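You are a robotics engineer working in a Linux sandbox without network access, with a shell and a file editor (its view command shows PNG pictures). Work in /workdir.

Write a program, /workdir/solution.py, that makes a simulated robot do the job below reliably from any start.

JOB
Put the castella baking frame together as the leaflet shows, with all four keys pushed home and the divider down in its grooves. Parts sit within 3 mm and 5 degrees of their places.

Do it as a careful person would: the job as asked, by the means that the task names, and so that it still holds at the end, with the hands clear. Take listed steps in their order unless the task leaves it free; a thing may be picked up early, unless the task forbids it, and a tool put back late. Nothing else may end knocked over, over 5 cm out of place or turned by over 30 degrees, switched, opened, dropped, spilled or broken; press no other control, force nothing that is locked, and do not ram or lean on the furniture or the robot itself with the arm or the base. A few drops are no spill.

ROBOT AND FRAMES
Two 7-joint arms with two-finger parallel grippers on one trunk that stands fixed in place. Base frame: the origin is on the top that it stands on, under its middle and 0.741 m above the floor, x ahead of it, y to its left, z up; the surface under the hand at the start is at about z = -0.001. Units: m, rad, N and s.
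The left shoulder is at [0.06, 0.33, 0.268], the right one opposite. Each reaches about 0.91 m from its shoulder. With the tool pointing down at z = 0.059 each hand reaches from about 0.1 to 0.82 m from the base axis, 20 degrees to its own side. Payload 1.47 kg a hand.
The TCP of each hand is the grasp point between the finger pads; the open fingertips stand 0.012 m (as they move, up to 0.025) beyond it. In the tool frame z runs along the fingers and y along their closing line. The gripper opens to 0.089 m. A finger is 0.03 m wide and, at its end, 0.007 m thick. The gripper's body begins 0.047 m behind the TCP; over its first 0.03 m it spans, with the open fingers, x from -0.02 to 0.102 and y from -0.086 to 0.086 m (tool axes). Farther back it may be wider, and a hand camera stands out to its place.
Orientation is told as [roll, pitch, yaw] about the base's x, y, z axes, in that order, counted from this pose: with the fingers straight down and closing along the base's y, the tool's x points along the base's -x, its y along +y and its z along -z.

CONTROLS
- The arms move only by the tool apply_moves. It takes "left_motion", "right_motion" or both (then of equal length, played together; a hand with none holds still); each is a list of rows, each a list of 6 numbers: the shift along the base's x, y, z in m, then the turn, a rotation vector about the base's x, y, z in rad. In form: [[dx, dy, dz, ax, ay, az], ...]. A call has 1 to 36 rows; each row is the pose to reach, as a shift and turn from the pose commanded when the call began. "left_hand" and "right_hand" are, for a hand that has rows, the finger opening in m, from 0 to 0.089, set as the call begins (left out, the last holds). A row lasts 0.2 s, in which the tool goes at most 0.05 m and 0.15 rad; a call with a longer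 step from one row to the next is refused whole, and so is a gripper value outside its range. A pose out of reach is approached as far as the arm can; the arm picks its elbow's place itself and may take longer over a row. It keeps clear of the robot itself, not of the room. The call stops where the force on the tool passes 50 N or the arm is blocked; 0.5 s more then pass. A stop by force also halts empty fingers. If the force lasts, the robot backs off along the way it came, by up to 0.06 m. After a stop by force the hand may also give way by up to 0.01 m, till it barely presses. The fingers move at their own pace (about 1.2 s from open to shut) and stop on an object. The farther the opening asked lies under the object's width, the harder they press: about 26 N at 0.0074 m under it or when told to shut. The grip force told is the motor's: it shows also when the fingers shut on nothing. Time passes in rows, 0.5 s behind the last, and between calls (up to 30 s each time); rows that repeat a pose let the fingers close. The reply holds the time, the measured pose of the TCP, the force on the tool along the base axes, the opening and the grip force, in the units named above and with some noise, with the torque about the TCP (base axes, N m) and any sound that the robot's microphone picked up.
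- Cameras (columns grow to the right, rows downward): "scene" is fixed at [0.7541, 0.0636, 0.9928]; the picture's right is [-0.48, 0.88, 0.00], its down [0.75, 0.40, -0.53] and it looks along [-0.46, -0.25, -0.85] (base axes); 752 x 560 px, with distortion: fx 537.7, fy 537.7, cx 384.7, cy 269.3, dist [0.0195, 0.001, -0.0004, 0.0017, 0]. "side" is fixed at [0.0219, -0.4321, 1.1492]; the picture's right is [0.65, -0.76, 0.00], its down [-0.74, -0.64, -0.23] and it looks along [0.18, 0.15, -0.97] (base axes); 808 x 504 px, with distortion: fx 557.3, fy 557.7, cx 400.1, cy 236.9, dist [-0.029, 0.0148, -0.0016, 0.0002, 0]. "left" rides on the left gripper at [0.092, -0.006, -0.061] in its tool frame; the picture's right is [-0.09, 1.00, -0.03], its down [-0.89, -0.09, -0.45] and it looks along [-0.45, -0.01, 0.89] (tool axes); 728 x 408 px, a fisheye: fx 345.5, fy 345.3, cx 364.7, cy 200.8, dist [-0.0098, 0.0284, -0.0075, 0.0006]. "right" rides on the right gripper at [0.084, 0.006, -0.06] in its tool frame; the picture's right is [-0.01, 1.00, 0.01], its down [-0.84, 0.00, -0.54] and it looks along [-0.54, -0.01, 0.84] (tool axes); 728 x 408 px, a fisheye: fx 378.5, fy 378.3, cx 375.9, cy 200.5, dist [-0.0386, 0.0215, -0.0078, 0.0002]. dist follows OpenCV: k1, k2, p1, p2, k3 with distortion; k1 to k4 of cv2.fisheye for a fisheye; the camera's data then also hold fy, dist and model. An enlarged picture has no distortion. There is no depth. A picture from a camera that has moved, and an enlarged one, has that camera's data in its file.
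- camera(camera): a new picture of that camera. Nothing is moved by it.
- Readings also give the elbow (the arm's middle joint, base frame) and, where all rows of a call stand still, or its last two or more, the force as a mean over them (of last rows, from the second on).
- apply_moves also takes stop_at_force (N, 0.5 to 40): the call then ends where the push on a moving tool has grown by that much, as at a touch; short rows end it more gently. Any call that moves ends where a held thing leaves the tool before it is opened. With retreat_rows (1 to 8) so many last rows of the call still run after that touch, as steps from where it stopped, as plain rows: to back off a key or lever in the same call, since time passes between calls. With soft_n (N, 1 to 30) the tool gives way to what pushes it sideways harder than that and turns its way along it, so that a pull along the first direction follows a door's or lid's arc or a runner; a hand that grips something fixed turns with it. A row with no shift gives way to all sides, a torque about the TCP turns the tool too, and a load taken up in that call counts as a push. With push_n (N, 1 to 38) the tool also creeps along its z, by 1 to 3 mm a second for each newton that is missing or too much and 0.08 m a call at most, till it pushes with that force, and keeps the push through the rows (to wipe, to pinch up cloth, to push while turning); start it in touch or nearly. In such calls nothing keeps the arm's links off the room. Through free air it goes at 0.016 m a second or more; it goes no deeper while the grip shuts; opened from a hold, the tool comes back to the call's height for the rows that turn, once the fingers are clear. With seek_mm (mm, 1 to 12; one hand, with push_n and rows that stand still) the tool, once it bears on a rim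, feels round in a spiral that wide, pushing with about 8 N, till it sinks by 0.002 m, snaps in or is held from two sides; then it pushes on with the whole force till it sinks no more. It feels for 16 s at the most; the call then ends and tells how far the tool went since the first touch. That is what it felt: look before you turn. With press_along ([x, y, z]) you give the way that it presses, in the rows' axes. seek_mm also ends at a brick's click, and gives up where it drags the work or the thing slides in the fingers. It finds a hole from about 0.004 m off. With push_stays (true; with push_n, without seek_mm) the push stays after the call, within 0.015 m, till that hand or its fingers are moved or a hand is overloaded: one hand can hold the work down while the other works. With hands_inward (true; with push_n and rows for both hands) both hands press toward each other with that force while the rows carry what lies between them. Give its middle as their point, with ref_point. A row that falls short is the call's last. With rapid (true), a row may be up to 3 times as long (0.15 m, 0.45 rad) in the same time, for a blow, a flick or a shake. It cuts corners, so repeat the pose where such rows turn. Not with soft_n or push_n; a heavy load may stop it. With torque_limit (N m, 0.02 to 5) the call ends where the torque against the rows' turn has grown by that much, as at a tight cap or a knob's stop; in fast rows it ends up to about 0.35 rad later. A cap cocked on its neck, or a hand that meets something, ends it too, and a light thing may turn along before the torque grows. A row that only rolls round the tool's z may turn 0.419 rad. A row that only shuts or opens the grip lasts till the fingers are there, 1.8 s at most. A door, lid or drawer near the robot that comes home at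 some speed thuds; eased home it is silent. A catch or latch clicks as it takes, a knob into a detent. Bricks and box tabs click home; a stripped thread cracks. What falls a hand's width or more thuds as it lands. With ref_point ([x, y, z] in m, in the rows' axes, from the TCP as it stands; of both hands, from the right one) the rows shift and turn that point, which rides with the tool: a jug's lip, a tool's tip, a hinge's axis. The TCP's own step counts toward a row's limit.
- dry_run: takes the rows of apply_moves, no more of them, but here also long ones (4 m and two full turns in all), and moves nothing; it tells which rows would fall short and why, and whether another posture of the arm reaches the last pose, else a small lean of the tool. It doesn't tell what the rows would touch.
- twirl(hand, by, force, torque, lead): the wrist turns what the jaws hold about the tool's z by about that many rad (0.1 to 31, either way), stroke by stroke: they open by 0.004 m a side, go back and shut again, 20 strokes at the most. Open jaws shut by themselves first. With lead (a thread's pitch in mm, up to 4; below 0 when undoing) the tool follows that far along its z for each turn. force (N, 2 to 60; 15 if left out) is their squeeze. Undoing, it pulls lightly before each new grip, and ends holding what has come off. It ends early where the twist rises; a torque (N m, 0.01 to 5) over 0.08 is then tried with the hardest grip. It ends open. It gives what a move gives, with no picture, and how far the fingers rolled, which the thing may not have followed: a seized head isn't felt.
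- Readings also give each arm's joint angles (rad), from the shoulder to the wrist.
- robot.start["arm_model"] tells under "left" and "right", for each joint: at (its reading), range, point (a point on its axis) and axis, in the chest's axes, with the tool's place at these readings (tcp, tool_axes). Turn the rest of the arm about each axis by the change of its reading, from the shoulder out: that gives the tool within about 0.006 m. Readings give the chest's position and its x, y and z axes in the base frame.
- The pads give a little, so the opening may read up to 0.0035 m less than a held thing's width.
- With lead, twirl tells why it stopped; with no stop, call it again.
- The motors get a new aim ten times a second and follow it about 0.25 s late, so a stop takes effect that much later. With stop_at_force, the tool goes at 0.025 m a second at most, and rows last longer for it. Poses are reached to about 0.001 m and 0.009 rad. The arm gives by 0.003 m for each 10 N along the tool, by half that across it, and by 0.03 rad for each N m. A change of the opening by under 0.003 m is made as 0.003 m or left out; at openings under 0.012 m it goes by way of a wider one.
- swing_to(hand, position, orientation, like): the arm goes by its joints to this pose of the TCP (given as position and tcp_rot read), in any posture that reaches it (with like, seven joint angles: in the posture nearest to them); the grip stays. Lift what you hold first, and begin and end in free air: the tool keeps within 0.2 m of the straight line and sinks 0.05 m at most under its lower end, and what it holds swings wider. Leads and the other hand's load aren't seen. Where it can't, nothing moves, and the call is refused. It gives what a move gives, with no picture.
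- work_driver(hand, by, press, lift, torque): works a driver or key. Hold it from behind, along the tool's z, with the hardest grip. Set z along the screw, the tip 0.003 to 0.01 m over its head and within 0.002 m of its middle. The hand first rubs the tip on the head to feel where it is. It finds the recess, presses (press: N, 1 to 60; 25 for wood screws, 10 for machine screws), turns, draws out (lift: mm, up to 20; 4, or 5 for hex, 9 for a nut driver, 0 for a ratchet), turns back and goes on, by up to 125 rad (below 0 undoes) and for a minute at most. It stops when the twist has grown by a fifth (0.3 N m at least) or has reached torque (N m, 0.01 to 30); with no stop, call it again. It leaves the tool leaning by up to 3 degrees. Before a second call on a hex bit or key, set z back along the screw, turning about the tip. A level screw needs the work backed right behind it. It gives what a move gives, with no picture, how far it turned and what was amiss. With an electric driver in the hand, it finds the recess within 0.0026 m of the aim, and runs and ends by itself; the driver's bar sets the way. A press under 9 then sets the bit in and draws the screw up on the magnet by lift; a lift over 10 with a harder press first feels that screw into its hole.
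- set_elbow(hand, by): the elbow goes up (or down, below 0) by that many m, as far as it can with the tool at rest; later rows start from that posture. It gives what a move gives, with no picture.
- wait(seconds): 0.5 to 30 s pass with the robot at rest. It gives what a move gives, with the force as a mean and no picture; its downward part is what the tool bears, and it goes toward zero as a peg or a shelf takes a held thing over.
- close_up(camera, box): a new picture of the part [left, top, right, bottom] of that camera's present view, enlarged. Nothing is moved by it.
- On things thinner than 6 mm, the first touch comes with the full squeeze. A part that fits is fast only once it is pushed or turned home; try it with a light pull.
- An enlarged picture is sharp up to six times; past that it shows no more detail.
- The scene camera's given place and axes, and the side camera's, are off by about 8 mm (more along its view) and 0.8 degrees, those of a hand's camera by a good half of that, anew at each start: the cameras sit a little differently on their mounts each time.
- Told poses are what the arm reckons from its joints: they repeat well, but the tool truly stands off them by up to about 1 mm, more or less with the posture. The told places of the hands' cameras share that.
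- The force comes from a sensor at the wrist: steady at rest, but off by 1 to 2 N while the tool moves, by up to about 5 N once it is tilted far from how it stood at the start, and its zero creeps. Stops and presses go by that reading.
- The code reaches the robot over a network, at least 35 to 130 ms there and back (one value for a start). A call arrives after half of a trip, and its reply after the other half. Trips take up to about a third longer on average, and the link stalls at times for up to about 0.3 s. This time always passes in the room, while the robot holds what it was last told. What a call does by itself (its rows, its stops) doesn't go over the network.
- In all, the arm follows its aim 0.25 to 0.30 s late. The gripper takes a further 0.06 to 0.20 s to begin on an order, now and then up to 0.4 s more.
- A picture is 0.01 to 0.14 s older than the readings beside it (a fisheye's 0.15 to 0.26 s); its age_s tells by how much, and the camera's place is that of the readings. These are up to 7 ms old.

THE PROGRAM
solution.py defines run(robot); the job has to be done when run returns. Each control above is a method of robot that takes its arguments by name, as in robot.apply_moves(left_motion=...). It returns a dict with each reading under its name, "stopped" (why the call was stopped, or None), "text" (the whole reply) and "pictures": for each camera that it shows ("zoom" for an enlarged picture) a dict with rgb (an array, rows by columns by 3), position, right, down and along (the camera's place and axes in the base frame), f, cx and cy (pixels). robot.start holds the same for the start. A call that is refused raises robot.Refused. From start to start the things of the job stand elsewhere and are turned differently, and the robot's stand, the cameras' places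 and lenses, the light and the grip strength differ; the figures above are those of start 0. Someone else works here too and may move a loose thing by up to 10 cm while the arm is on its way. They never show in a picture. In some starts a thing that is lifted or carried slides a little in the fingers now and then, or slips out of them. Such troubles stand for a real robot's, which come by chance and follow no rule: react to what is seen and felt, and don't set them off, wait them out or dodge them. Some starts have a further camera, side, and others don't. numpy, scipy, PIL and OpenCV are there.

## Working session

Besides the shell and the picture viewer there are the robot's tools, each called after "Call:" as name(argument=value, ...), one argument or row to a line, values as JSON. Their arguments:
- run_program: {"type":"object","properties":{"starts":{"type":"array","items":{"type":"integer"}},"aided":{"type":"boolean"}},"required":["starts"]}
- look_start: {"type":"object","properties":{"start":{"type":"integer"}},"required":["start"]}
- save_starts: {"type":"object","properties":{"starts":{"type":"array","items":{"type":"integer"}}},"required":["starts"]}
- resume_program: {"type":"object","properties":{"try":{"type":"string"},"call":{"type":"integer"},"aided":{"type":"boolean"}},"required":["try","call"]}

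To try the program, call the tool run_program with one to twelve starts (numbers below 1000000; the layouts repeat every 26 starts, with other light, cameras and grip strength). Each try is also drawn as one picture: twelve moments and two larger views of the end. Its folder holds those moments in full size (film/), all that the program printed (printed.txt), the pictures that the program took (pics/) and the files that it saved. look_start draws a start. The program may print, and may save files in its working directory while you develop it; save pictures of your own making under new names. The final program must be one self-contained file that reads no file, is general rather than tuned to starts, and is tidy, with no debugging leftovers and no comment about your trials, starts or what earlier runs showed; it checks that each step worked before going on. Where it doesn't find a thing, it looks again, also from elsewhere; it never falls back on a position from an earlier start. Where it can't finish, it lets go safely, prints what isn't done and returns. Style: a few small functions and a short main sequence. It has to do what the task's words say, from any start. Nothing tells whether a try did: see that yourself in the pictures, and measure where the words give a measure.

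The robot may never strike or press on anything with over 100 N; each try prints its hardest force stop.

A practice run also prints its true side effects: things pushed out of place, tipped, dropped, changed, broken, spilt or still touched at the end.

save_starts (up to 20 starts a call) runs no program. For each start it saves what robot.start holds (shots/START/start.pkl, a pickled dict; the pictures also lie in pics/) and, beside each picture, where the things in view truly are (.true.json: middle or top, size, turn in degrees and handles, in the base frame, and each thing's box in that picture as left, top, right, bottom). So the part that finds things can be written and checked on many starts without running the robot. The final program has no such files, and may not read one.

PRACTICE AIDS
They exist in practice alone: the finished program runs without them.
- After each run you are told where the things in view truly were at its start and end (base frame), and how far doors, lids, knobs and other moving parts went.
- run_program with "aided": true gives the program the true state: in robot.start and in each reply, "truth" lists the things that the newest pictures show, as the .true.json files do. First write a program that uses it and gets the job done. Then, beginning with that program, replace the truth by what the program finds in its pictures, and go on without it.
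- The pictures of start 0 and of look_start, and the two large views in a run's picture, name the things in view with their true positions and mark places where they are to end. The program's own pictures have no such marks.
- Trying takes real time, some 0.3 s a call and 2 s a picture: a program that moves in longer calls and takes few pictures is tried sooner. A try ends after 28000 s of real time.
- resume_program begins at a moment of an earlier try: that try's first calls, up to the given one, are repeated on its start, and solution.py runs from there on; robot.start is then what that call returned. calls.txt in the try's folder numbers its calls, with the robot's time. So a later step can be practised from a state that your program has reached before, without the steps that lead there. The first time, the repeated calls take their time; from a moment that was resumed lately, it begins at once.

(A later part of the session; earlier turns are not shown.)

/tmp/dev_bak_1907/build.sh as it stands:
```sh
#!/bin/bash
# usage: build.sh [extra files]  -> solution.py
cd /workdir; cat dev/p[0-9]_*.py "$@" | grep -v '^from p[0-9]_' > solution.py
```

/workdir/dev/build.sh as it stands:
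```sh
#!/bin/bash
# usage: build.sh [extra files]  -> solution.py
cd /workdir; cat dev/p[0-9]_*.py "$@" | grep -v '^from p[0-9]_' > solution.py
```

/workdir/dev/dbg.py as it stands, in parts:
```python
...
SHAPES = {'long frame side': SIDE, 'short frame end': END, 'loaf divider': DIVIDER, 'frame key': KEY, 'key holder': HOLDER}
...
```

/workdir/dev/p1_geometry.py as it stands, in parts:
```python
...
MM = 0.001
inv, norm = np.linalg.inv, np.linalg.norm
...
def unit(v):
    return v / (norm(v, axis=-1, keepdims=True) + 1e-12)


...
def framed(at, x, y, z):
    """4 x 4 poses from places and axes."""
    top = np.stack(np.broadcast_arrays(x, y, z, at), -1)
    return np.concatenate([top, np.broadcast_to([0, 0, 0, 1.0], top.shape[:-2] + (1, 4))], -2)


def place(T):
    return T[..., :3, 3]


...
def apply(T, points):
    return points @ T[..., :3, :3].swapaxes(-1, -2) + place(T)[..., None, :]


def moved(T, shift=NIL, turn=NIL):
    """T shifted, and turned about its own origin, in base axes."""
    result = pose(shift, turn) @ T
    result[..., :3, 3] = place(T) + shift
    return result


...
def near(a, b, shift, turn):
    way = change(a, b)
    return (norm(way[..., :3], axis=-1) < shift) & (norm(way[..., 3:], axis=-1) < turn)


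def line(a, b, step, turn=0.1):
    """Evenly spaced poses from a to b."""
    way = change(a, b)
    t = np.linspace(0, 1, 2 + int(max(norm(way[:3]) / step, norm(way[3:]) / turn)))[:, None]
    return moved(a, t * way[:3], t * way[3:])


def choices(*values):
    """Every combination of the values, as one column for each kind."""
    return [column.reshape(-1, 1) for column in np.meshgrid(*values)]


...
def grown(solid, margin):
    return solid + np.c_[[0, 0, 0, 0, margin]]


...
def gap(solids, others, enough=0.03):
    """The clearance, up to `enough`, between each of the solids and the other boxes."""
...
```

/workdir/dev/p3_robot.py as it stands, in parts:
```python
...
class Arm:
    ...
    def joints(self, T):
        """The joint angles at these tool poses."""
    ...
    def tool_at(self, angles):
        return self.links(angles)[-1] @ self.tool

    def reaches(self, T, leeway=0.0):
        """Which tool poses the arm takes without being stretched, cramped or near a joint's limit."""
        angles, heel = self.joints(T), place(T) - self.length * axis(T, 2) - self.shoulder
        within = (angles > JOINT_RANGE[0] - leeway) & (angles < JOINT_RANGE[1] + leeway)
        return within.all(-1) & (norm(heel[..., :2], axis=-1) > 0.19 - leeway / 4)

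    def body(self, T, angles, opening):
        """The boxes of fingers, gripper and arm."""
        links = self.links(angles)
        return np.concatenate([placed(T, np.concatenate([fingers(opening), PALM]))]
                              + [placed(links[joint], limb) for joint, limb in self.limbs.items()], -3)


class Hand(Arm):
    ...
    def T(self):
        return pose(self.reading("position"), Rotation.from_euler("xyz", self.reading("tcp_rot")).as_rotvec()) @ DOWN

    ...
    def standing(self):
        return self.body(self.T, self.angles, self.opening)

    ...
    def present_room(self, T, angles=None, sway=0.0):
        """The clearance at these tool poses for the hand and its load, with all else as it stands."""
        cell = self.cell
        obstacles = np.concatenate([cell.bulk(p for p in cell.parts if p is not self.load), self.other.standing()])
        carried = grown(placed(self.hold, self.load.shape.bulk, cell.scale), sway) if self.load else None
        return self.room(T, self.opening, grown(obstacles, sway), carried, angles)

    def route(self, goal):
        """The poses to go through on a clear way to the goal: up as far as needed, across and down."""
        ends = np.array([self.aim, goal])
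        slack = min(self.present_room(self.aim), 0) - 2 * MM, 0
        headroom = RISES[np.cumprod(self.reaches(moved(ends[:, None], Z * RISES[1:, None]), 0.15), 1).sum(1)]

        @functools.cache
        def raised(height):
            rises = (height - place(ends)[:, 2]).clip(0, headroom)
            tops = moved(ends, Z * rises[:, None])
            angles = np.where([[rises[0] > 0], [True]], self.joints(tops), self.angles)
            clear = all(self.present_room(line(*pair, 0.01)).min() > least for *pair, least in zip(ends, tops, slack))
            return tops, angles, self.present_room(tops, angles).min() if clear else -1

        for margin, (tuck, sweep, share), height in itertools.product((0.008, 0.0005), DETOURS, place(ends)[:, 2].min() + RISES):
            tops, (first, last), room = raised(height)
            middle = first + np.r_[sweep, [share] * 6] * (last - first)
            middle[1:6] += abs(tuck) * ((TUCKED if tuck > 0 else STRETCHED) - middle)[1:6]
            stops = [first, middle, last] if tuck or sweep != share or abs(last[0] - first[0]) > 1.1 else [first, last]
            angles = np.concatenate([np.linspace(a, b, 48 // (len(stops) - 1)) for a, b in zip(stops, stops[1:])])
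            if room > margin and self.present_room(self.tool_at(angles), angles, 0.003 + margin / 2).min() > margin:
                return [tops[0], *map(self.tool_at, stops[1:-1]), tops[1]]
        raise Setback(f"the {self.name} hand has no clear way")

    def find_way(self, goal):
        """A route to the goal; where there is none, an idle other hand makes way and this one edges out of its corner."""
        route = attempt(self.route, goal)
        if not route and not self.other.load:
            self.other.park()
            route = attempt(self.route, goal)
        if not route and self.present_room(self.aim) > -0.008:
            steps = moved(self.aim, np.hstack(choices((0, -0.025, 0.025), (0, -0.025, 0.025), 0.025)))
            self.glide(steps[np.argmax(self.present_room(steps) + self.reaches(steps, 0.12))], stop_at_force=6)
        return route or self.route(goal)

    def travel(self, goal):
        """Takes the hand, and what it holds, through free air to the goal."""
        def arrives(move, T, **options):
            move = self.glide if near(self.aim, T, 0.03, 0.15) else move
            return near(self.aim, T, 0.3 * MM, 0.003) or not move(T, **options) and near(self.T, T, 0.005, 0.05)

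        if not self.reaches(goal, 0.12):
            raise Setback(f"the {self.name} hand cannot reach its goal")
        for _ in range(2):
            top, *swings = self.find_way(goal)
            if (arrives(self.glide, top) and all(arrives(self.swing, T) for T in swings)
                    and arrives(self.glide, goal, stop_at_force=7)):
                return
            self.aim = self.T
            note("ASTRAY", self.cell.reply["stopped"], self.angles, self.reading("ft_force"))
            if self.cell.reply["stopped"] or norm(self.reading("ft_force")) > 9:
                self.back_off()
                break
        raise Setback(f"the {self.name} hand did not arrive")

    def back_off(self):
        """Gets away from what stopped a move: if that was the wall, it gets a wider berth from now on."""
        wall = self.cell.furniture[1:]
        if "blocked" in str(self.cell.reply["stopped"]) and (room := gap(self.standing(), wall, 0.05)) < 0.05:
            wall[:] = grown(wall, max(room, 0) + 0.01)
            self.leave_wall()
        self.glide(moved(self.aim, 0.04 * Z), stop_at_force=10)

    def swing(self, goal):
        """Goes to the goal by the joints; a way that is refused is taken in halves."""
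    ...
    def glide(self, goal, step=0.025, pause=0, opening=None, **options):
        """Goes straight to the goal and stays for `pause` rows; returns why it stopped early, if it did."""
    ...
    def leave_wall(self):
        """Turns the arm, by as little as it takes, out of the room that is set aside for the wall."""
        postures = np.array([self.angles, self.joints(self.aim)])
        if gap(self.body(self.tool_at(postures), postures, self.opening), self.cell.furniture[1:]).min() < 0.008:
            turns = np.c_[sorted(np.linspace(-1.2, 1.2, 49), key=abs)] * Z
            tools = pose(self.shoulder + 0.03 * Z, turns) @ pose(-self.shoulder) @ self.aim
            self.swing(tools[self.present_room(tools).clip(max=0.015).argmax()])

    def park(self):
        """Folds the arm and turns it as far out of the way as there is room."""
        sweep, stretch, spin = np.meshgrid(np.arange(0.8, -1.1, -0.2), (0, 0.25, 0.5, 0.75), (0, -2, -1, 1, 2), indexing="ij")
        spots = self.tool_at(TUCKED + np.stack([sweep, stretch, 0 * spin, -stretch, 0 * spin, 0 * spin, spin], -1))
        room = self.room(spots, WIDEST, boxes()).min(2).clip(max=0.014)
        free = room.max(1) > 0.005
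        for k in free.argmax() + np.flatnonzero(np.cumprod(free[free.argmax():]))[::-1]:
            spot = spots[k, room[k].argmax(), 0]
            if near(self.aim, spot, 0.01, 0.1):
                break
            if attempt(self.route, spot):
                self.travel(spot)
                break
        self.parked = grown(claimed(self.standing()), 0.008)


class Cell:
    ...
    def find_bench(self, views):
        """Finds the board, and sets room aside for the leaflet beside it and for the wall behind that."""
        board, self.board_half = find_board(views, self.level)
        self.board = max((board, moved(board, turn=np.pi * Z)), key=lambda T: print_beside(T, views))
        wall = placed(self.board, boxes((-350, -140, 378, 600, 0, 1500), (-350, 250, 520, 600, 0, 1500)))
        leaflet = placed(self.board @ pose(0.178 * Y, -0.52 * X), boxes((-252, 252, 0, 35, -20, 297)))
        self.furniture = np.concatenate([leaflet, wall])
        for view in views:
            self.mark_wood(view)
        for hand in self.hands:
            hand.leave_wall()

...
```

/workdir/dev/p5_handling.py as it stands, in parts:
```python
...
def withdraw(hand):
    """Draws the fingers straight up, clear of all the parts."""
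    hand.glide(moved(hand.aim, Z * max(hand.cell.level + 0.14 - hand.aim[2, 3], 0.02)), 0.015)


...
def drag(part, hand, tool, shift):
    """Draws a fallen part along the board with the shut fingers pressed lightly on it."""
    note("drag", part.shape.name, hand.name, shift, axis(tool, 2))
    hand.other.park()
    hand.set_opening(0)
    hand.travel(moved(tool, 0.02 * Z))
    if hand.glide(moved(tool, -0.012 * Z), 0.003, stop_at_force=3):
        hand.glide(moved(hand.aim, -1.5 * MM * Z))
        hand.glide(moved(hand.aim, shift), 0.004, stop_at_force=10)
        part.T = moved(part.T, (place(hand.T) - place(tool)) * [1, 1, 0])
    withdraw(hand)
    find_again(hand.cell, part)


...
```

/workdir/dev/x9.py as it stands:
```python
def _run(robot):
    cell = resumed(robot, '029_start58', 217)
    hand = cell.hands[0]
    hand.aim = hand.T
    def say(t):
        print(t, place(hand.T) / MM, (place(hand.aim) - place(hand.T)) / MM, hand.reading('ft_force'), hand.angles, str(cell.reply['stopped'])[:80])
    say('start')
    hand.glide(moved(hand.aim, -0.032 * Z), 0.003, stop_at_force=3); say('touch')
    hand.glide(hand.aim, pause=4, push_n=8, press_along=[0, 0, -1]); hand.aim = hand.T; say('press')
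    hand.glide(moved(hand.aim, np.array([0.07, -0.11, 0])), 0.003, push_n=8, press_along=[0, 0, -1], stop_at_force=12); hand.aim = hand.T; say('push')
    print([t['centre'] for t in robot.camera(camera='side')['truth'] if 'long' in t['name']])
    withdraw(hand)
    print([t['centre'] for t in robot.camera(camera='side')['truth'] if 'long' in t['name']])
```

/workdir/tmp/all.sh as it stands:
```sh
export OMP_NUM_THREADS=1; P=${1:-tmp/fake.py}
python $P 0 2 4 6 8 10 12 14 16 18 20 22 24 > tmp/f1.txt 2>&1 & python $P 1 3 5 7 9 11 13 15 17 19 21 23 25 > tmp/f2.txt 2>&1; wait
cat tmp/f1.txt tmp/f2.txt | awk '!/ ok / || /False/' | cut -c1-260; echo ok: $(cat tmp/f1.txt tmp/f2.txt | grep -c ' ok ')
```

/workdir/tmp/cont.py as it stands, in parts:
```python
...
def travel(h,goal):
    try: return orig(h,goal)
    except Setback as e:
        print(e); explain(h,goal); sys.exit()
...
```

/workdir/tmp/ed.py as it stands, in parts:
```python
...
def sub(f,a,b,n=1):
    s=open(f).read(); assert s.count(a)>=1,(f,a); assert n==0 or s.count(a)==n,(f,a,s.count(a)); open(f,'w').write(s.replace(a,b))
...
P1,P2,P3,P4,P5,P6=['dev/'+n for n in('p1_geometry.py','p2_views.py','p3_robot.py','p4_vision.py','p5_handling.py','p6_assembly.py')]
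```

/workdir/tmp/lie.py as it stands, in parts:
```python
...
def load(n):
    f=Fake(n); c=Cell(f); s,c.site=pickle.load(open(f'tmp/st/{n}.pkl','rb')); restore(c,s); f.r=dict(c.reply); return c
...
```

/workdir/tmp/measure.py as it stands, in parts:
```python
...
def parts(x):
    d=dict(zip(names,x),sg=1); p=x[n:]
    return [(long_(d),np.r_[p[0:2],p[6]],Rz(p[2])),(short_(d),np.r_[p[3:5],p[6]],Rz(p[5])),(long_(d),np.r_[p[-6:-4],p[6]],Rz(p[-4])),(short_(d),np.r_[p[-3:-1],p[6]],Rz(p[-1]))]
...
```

```bash
cd /workdir && cat tmp/ed.py; cat > tmp/e.py <<'E'
from ed import *
sub(P5,'''        hand.glide(moved(hand.aim, -1.5 * MM * Z))
        hand.glide(moved(hand.aim, shift), 0.004, stop_at_force=10)
        part.T = moved(part.T, (place(hand.T) - place(tool)) * [1, 1, 0])
    withdraw(hand)
''','''        hand.glide(hand.aim, pause=4, push_n=8, press_along=[0, 0, -1])
        hand.glide(moved(hand.aim, shift), 0.003, push_n=8, press_along=[0, 0, -1], stop_at_force=12)
        part.T = moved(part.T, (place(hand.T) - place(tool)) * [1, 1, 0])
    withdraw(hand)
    hand.aim = hand.T
''')
sub(P5,'''    """Draws the fingers straight up, clear of all the parts."""
    hand.glide(moved(hand.aim, Z * max(hand.cell.level + 0.14 - hand.aim[2, 3], 0.02)), 0.015)
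''','''    """Draws the fingers straight up, clear of all the parts, or as far as the wall leaves room for the elbow."""
    way = line(hand.aim, moved(hand.aim, Z * max(hand.cell.level + 0.14 - hand.aim[2, 3], 0.02)), 0.01)[:1:-1]
    hand.glide(way[hand.wall_room(hand.joints(way)).clip(max=0).argmax()], 0.015)
''')
sub(P3,'''    def route(self, goal):''','''    def wall_room(self, angles):
        return gap(self.body(self.tool_at(angles), angles, self.opening), self.cell.furniture[1:], 0.05)

    def route(self, goal):''')
sub(P3,'''        if not route and self.present_room(self.aim) > -0.008:
            steps = moved(self.aim, np.hstack(choices((0, -0.025, 0.025), (0, -0.025, 0.025), 0.025)))
            self.glide(steps[np.argmax(self.present_room(steps) + self.reaches(steps, 0.12))], stop_at_force=6)
        return route or self.route(goal)
''','''        if not route:
            self.edge_out()
        return route or self.route(goal)

    def edge_out(self):
        """Gets out of a tight spot by small guarded steps, each the way that gains the most room."""
        for _ in range(3):
            steps = moved(self.aim, np.hstack(choices((0, -0.025, 0.025), (0, -0.025, 0.025), (0, 0.025))))
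            room = self.present_room(steps) + self.reaches(steps, 0.12) - 1
            if room[0] > min(room.max() - MM, 0.015) or self.glide(steps[room.argmax()], stop_at_force=6):
                break
''')
sub(P3,'''            move = self.glide if near(self.aim, T, 0.03, 0.15) else move
            return near(self.aim, T, 0.3 * MM, 0.003) or not move(T, **options) and near(self.T, T, 0.005, 0.05)
''','''            if near(self.aim, T, 0.3 * MM, 0.003):
                return True
            straight = near(self.aim, T, 0.03, 0.15) or upright and min(self.aim[2, 3], T[2, 3]) < 0.33
            return not (self.glide(T, **options) if straight else self.swing(T)) and near(self.T, T, 0.005, 0.05)
''')
sub(P3,'def arrives(move, T, **options):','def arrives(T, upright=False, **options):')
sub(P3,'''            if (arrives(self.glide, top) and all(arrives(self.swing, T) for T in swings)
                    and arrives(self.glide, goal, stop_at_force=7)):
''','''            if arrives(top, True) and all(map(arrives, swings)) and arrives(goal, True, stop_at_force=7):
''')
sub(P3,'''        wall = self.cell.furniture[1:]
        if "blocked" in str(self.cell.reply["stopped"]) and (room := gap(self.standing(), wall, 0.05)) < 0.05:
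            wall[:] = grown(wall, max(room, 0) + 0.01)
''','''        if "blocked" in str(self.cell.reply["stopped"]) and (room := self.wall_room(self.angles)) < 0.05:
            self.cell.furniture[1:] = grown(self.cell.furniture[1:], max(room + 0.015, 0.003))
''')
sub(P3,'''        postures = np.array([self.angles, self.joints(self.aim)])
        if gap(self.body(self.tool_at(postures), postures, self.opening), self.cell.furniture[1:]).min() < 0.008:
''','''        if min(self.wall_room(self.angles), self.wall_room(self.joints(self.aim))) < 0.008:
''')
sub(P3,'(-350, -140, 378, 600, 0, 1500)','(-350, -140, 372, 600, 0, 1500)')
E
PYTHONPATH=$PYTHONPATH:tmp python tmp/e.py && dev/build.sh dev/dbg.py && cat tmp/fake.py | head -70; bash tmp/all.sh
```

```text
import re
def sub(f,a,b,n=1):
    s=open(f).read(); assert s.count(a)>=1,(f,a); assert n==0 or s.count(a)==n,(f,a,s.count(a)); open(f,'w').write(s.replace(a,b))
def fn(f,name,text):
    """replace a top-level def/class, or a method given as Class.method"""
    L=open(f).read().split('\n'); i=0; ind=''
    for part in name.split('.'):
        if i: ind='    '
        i=next(k for k in range(i,len(L)) if re.match(rf'{ind}(def|class) {part}\b',L[k]))
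    j=i+1
    while j<len(L) and (not L[j].strip() or L[j].startswith(ind+' ')): j+=1
    while not L[j-1].strip(): j-=1
    if not text:
        while j<len(L) and not L[j].strip(): j+=1
    open(f,'w').write('\n'.join(L[:i]+(text.strip('\n').split('\n') if text else [])+L[j:]).rstrip('\n')+'\n')
P1,P2,P3,P4,P5,P6=['dev/'+n for n in('p1_geometry.py','p2_views.py','p3_robot.py','p4_vision.py','p5_handling.py','p6_assembly.py')]
"""kinematic stand-in: checks the planners only"""
import sys,pickle,time,subprocess,types,traceback; sys.path[:0]=['tmp']
import numpy as np
from lay import truth
src=subprocess.run("cat dev/p[0-9]_*.py dev/dbg.py | grep -v '^from p[0-9]_'",shell=True,capture_output=True,text=True).stdout
import os
fn=f'/tmp/sol_{os.getpid()}.py'; open(fn,'w').write(src)
S=types.ModuleType('S'); exec(compile(src,fn,'exec'),S.__dict__); globals().update({k:v for k,v in S.__dict__.items() if not k.startswith('__')})
class Fake:
    class Refused(Exception): pass
    def __init__(s,n):
        s.start=pickle.load(open(f'shots/{n}/start.pkl','rb')); s.r={k:v for k,v in s.start.items() if k!='pictures'}; s.r['stopped']=None; s.n=0
    def put(s,h,T):
        s.r[h.name+'_position']=place(T).tolist(); s.r[h.name+'_tcp_rot']=Rotation.from_matrix((T@DOWN)[:3,:3]).as_euler('xyz').tolist(); s.r[h.name+'_joint angles']=h.joints(T).tolist()
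    def swing_to(s,hand,position,orientation,like):
        DBG['calls']+=1
        h=[h for h in DBG['cell'].hands if h.name==hand][0]
        s.put(h,pose(np.array(position),Rotation.from_euler('xyz',orientation).as_rotvec())@DOWN); return dict(s.r)
    def wait(s,**k): return dict(s.r)
    def apply_moves(s,**k):
        DBG['calls']+=1; cell=DBG['cell']
        for h in cell.hands:
            if h.name+'_motion' in k:
                rows=np.array(k[h.name+'_motion']); d=np.diff(np.r_[np.zeros((1,6)),rows],axis=0)
                assert len(rows)<=36 and norm(d[:,:3],axis=1).max()<=.05 and norm(d[:,3:],axis=1).max()<=.15,'refused'
                T=moved(h.aim,rows[-1,:3],rows[-1,3:]); s.put(h,T)
                if not h.reaches(T,.25): print('   !! unreachable glide',h.name,h.joints(T))
                if h.name+'_hand' in k:
                    w=k[h.name+'_hand']
                    for p in cell.parts:
                        if p.shape is not HOLDER and (abs(apply(inv(p.T)@T,PAD+.024*Z)/cell.scale-p.shape.bulk[0,3])<p.shape.bulk[0,4]).all(1).any():
                            w=max(w,2*cell.scale*p.shape.bulk[0,4,abs(p.T[:3,:3].T@axis(T,1)).argmax()]-.002)
                    s.r[h.name+'_grip_width']=w
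        return dict(s.r,stopped='touch' if k.get('stop_at_force')==3 else None)
def trial(n,quiet=True,tweak=None):
    DBG.update(calls=0,quiet=quiet); tr=truth(n%26) if n%26 not in(6,7) else pickle.load(open(__import__('glob').glob(f'runs/01[0-3]_start{n%26}/log.pkl')[-1],'rb'))[2]; count={}
    def survey(cell):
        if cell.calibrated: return
        for h in cell.hands[::-1]: h.park()
        cell.scale=[max(t['size'])/.266 for t in tr if 'long' in t['name']][0]; b=[t for t in tr if 'board' in t['name']][0]; cell.level=b['foot_top_z'][1]
        B=pose([*b['centre'][:2],cell.level],Z*np.radians(b['yaw'])); S.find_board=lambda *a:(B,np.array(b['size'][:2])/2)
        cell.find_bench([cell.view(k,p) for k,p in cell.robot.start['pictures'].items()]); S.find_board=find_board
        cell.parts=[Part(SHAPES[t['name']],pose(t['centre'],Z*np.radians(t['yaw']+(0 if 'long' in t['name'] else 90))),'frame key'!=t['name']) for t in tr if t['name'] in SHAPES]
        for p in cell.parts:
            if p.resting: p.T=cell.settled(p.shape,p.T)
        assert len(cell.parts)==10,len(cell.parts)
        if tweak: tweak(cell)
        cell.calibrated=True
    def look(hand,parts,watched=None):
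        count[watched]=count.get(watched,0)+1
    def carry_(*a): count['carry']=count.get('carry',0)+1; return set_down(*a)
    S.survey,S.look,S.set_down=survey,look,carry_; S.find_again=lambda *a:count.update(drag=count.get("drag",0)+1)
    t=time.time(); S.PATIENCE=3
    import io,contextlib; out=io.StringIO() if quiet else sys.stdout
    try:
        with contextlib.redirect_stdout(out): S._run(Fake(n))
        res=out.getvalue() if quiet else ''; res='ok' if res.replace('Setback: fell.\n','')=='The frame is together.\n' else ('RECOVERED ' if 'together' in res else '')+' | '.join(dict.fromkeys(res.splitlines()[:-1]))
    except Setback as e: res='SETBACK '+str(e)+' | '+' > '.join(f.name for f in traceback.extract_tb(e.__traceback__)[2:])
    except Exception: res=traceback.format_exc()[-900:]
    print(n,res,'calls',DBG['calls'],count,'cpu %.0f'%(time.time()-t),flush=True)
if __name__=='__main__':
    for a in sys.argv[1:]:
        if a!='-v': trial(int(a),'-v' not in sys.argv)
ok: 26
```

```bash
cd /workdir && cat > tmp/e.py <<'E'
from ed import *
sub(P3,'''                self.travel(spot)
                break
        self.parked''','''                self.travel(spot)
                break
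        else:
            self.edge_out()
        self.parked''')
E
PYTHONPATH=$PYTHONPATH:tmp python tmp/e.py && python tmp/cont.py 029_start58 332 2>&1 | grep -E "lift|drag|hand over|Error|Setback|no clear" | cut -c1-150 | head -20; cat tmp/drop.py; for s in 3 4; do SEED=$s bash tmp/all.sh tmp/drop.py; done
```

```text
#0 lift long side left 6.69 0.0888 [-0.05  0.02  0.  ] [ 0.52 -0.85  0.  ]
#22 hand over [0.7  0.18 0.17] [ 0.01  0.   -0.03] [-0.3   0.    0.96]
#22 lift long side right 6.32 0.0888 [-0.09  0.01  0.  ] [ 0. -1.  0.]
#72 lift key left 3.43 0.0402 [ 0.   -0.01  0.05] [ 0.    0.3  -0.96]
#88 lift key left 3.84 0.0322 [-0.01  0.    0.05] [ 0.52  0.   -0.85]
#108 lift key left 3.43 0.0402 [ 0.   -0.01  0.05] [ 0.    0.3  -0.96]
#128 lift key left 1.66 0.0322 [0.   0.   0.05] [ 0.  0. -1.]
#146 lift divider left 1.31 0.0281 [0.   0.   0.03] [ 0.  0. -1.]
"""fake runs in which one part topples where it is lifted"""
from fake import *
import fake
def topple(cell,part,rng):
    others=np.concatenate([cell.bulk(p for p in cell.parts if p is not part),cell.furniture,TRUNK,*(h.column for h in cell.hands)])
    for r in np.linspace(.04,.15,400):
        if part.shape is KEY:
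            T=pose(place(part.T)+rng.uniform(-r,r,3),Z*rng.uniform(0,6.3))@LYING[rng.choice([0,1,0,1,3])]
            if T[2,0]<-.5: T=T@pose(turn=np.pi*Z)
        else:
            s=rng.choice([-1,1]); T=moved(part.T@pose(-s*.044*Y,s*X*np.pi/2),rng.uniform(-1,1,3)*(r-.03),Z*rng.normal(0,r*3))
        T=cell.settled(part.shape,T)
        if gap(placed(T,part.shape.bulk,cell.scale),others)>0 and cell.on_board(place(T)[None],-.01 if part.shape is KEY else .01)[0]: return T
    return part.T
def go(n,shape,seed,quiet=True):
    rng=np.random.default_rng(seed+100*n); st=dict(k=rng.integers(4 if shape is KEY else 2 if shape is not DIVIDER else 1))
    def take_up_(part,*a):
        if part.shape is shape:
            st['k']-=1
            if st['k']==-1:
                part.T=topple(DBG['cell'],part,rng); os.makedirs('/tmp/fell',exist_ok=True); pickle.dump((state_of(DBG['cell']),DBG['cell'].site,DBG['cell'].parts.index(part)),open(f'/tmp/fell/{shape.name[0]}_{seed}_{n}.pkl','wb')); raise Setback('fell')
        return take_up(part,*a)
    S.take_up=take_up_; print(shape.name,seed,end=' '); trial(n,quiet)
if __name__=='__main__':
    shapes=eval(os.environ.get('SH','KEY')+',')
    for a in sys.argv[1:]:
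        for sh in shapes:
            if a!='-v': go(int(a),sh,int(os.environ.get('SEED',0)),'-v' not in sys.argv)
ok: 26
key 4 24 ok calls 207 {None: 25, 'carry': 4, True: 8, False: 2} cpu 21
key 4 1 Setback: fell. | Setback: the fingers did not close on the key. calls 182 {None: 25, 'carry': 4, True: 4} cpu 21
key 4 19 ok calls 203 {None: 23, 'carry': 3, False: 2, True: 8} cpu 11
ok: 25
```

```bash
cd /workdir && SEED=4 python tmp/drop.py 1 -v 2>&1 | grep -E "lift key|drag|hand over|Error|SETBACK|grip key" | cut -c1-150 | head -20
```

```text
#119 lift key right 2.1 0.0313 [0.01 0.   0.04] [-0.3   0.   -0.96]
#127 grip key 0.0113 0.0133 [0. 0. 0.]
#137 lift key left 1.64 0.0313 [0.   0.   0.05] [ 0.  0. -1.]
#145 grip key 0.0113 0.0133 [0. 0. 0.]
#155 SETBACK insert_keys fetch lift take_up_
#155 lift key left 5.1 0.0608 [0.02 0.   0.02] [-1.  0.  0.]
#162 grip key 0.113 0.0428 [0. 0. 0.]
#163 SETBACK insert_keys fetch lift stop_over take_up_ take_up take
#164 lift key left 5.1 0.0608 [0.02 0.   0.02] [-1.  0.  0.]
#170 grip key 0.113 0.0428 [0. 0. 0.]
#171 SETBACK insert_keys fetch lift stop_over take_up_ take_up take
#172 lift key left 5.12 0.0608 [0.02 0.   0.02] [-1.  0.  0.]
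#178 grip key 0.113 0.0428 [0. 0. 0.]
#179 SETBACK insert_keys fetch lift stop_over take_up_ take_up take
```

```bash
cd /workdir && cat > tmp/chk.py <<'E'
"""true deviations at the end of aided runs"""
from rp import *
for run in sorted(sum((glob.glob(f'runs/{a}*') for a in sys.argv[1:]),[])):
    start,log=pickle.load(open(run+'/log.pkl','rb')); T={}
    for e in log[-10:]:
        for t in e[2]:
            if t['name'] in SHAPES and 'size' in t: T[t['name'],tuple(np.round(t['centre'],2))]=t
    of=lambda w:[t for t in T.values() if w in t['name']]
    a,b=(np.array(t['centre']) for t in of('long')[:2]); s=max(of('long')[0]['size'])/.266; y=unit((b-a)*[1,1,0])
    e=[np.array(t['centre']) for t in of('short')]; x=unit((e[0]-e[1])*[1,1,0]); F=framed((a+b)/2,x,np.cross(Z,x),Z)
    dev=lambda w,n:np.max([norm(abs(apply(inv(F),np.array([t['centre']]))[0])/MM-np.array(n)*s) for t in of(w)]).round(1)
    txt=open(run+'/notes.txt').read()
    print(run[5:],'side',dev('long',(0,64,0)),'end',dev('short',(100,0,0)),'key',dev('frame key',(100,84,16.3)),'div',dev('divider',(0,0,0)),'tilt',max(min(t['tilt'],180-t['tilt']) for t in T.values()),'blocked',txt.count('was blocked')//2,'astray',txt.count('ASTRAY'),'setbacks',txt.count('SETBACK'),'thud',txt.count('thud'))
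E
python tmp/chk.py 029 027; dev/build.sh dev/dbg.py; df -h . | tail -1
```

```text
027_start25 side 0.6 end 0.9 key 2.2 div 1.0 tilt 0 blocked 0 astray 0 setbacks 0 thud 0
027_start27 side 0.9 end 0.2 key 1.8 div 0.7 tilt 0 blocked 0 astray 0 setbacks 4 thud 0
027_start28 side 0.5 end 0.5 key 1.5 div 1.6 tilt 0 blocked 0 astray 0 setbacks 1 thud 0
027_start30 side 0.7 end 0.7 key 2.2 div 0.5 tilt 0 blocked 0 astray 0 setbacks 0 thud 0
027_start32 side 193.5 end 157.2 key 366.1 div 397.8 tilt 0 blocked 12 astray 12 setbacks 12 thud 0
027_start33 side 0.6 end 0.6 key 1.3 div 1.4 tilt 0 blocked 0 astray 0 setbacks 0 thud 0
027_start34 side 1.0 end 0.6 key 1.3 div 1.5 tilt 0 blocked 0 astray 0 setbacks 3 thud 0
027_start38 side 0.7 end 0.2 key 1.6 div 0.5 tilt 0 blocked 0 astray 0 setbacks 0 thud 0
027_start40 side 0.4 end 0.7 key 1.7 div 0.5 tilt 0 blocked 0 astray 0 setbacks 0 thud 0
027_start42 side 1.0 end 0.3 key 1.7 div 0.5 tilt 0 blocked 0 astray 0 setbacks 2 thud 0
029_start110 side 0.3 end 1.0 key 1.9 div 1.4 tilt 0 blocked 0 astray 0 setbacks 0 thud 0
029_start128 side 0.1 end 0.1 key 1.1 div 0.5 tilt 0 blocked 0 astray 0 setbacks 0 thud 0
029_start32 side 0.6 end 0.7 key 1.3 div 1.0 tilt 0 blocked 1 astray 1 setbacks 1 thud 0
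029_start50 side 0.3 end 0.7 key 1.6 div 0.7 tilt 0 blocked 0 astray 0 setbacks 1 thud 0
029_start58 side 57.8 end 56.8 key 320.4 div 339.6 tilt 90 blocked 1 astray 1 setbacks 13 thud 1
029_start84 side 0.7 end 0.5 key 1.8 div 0.5 tilt 0 blocked 0 astray 0 setbacks 0 thud 0
/dev/vda        252G  9.5G   72G  12% /
```

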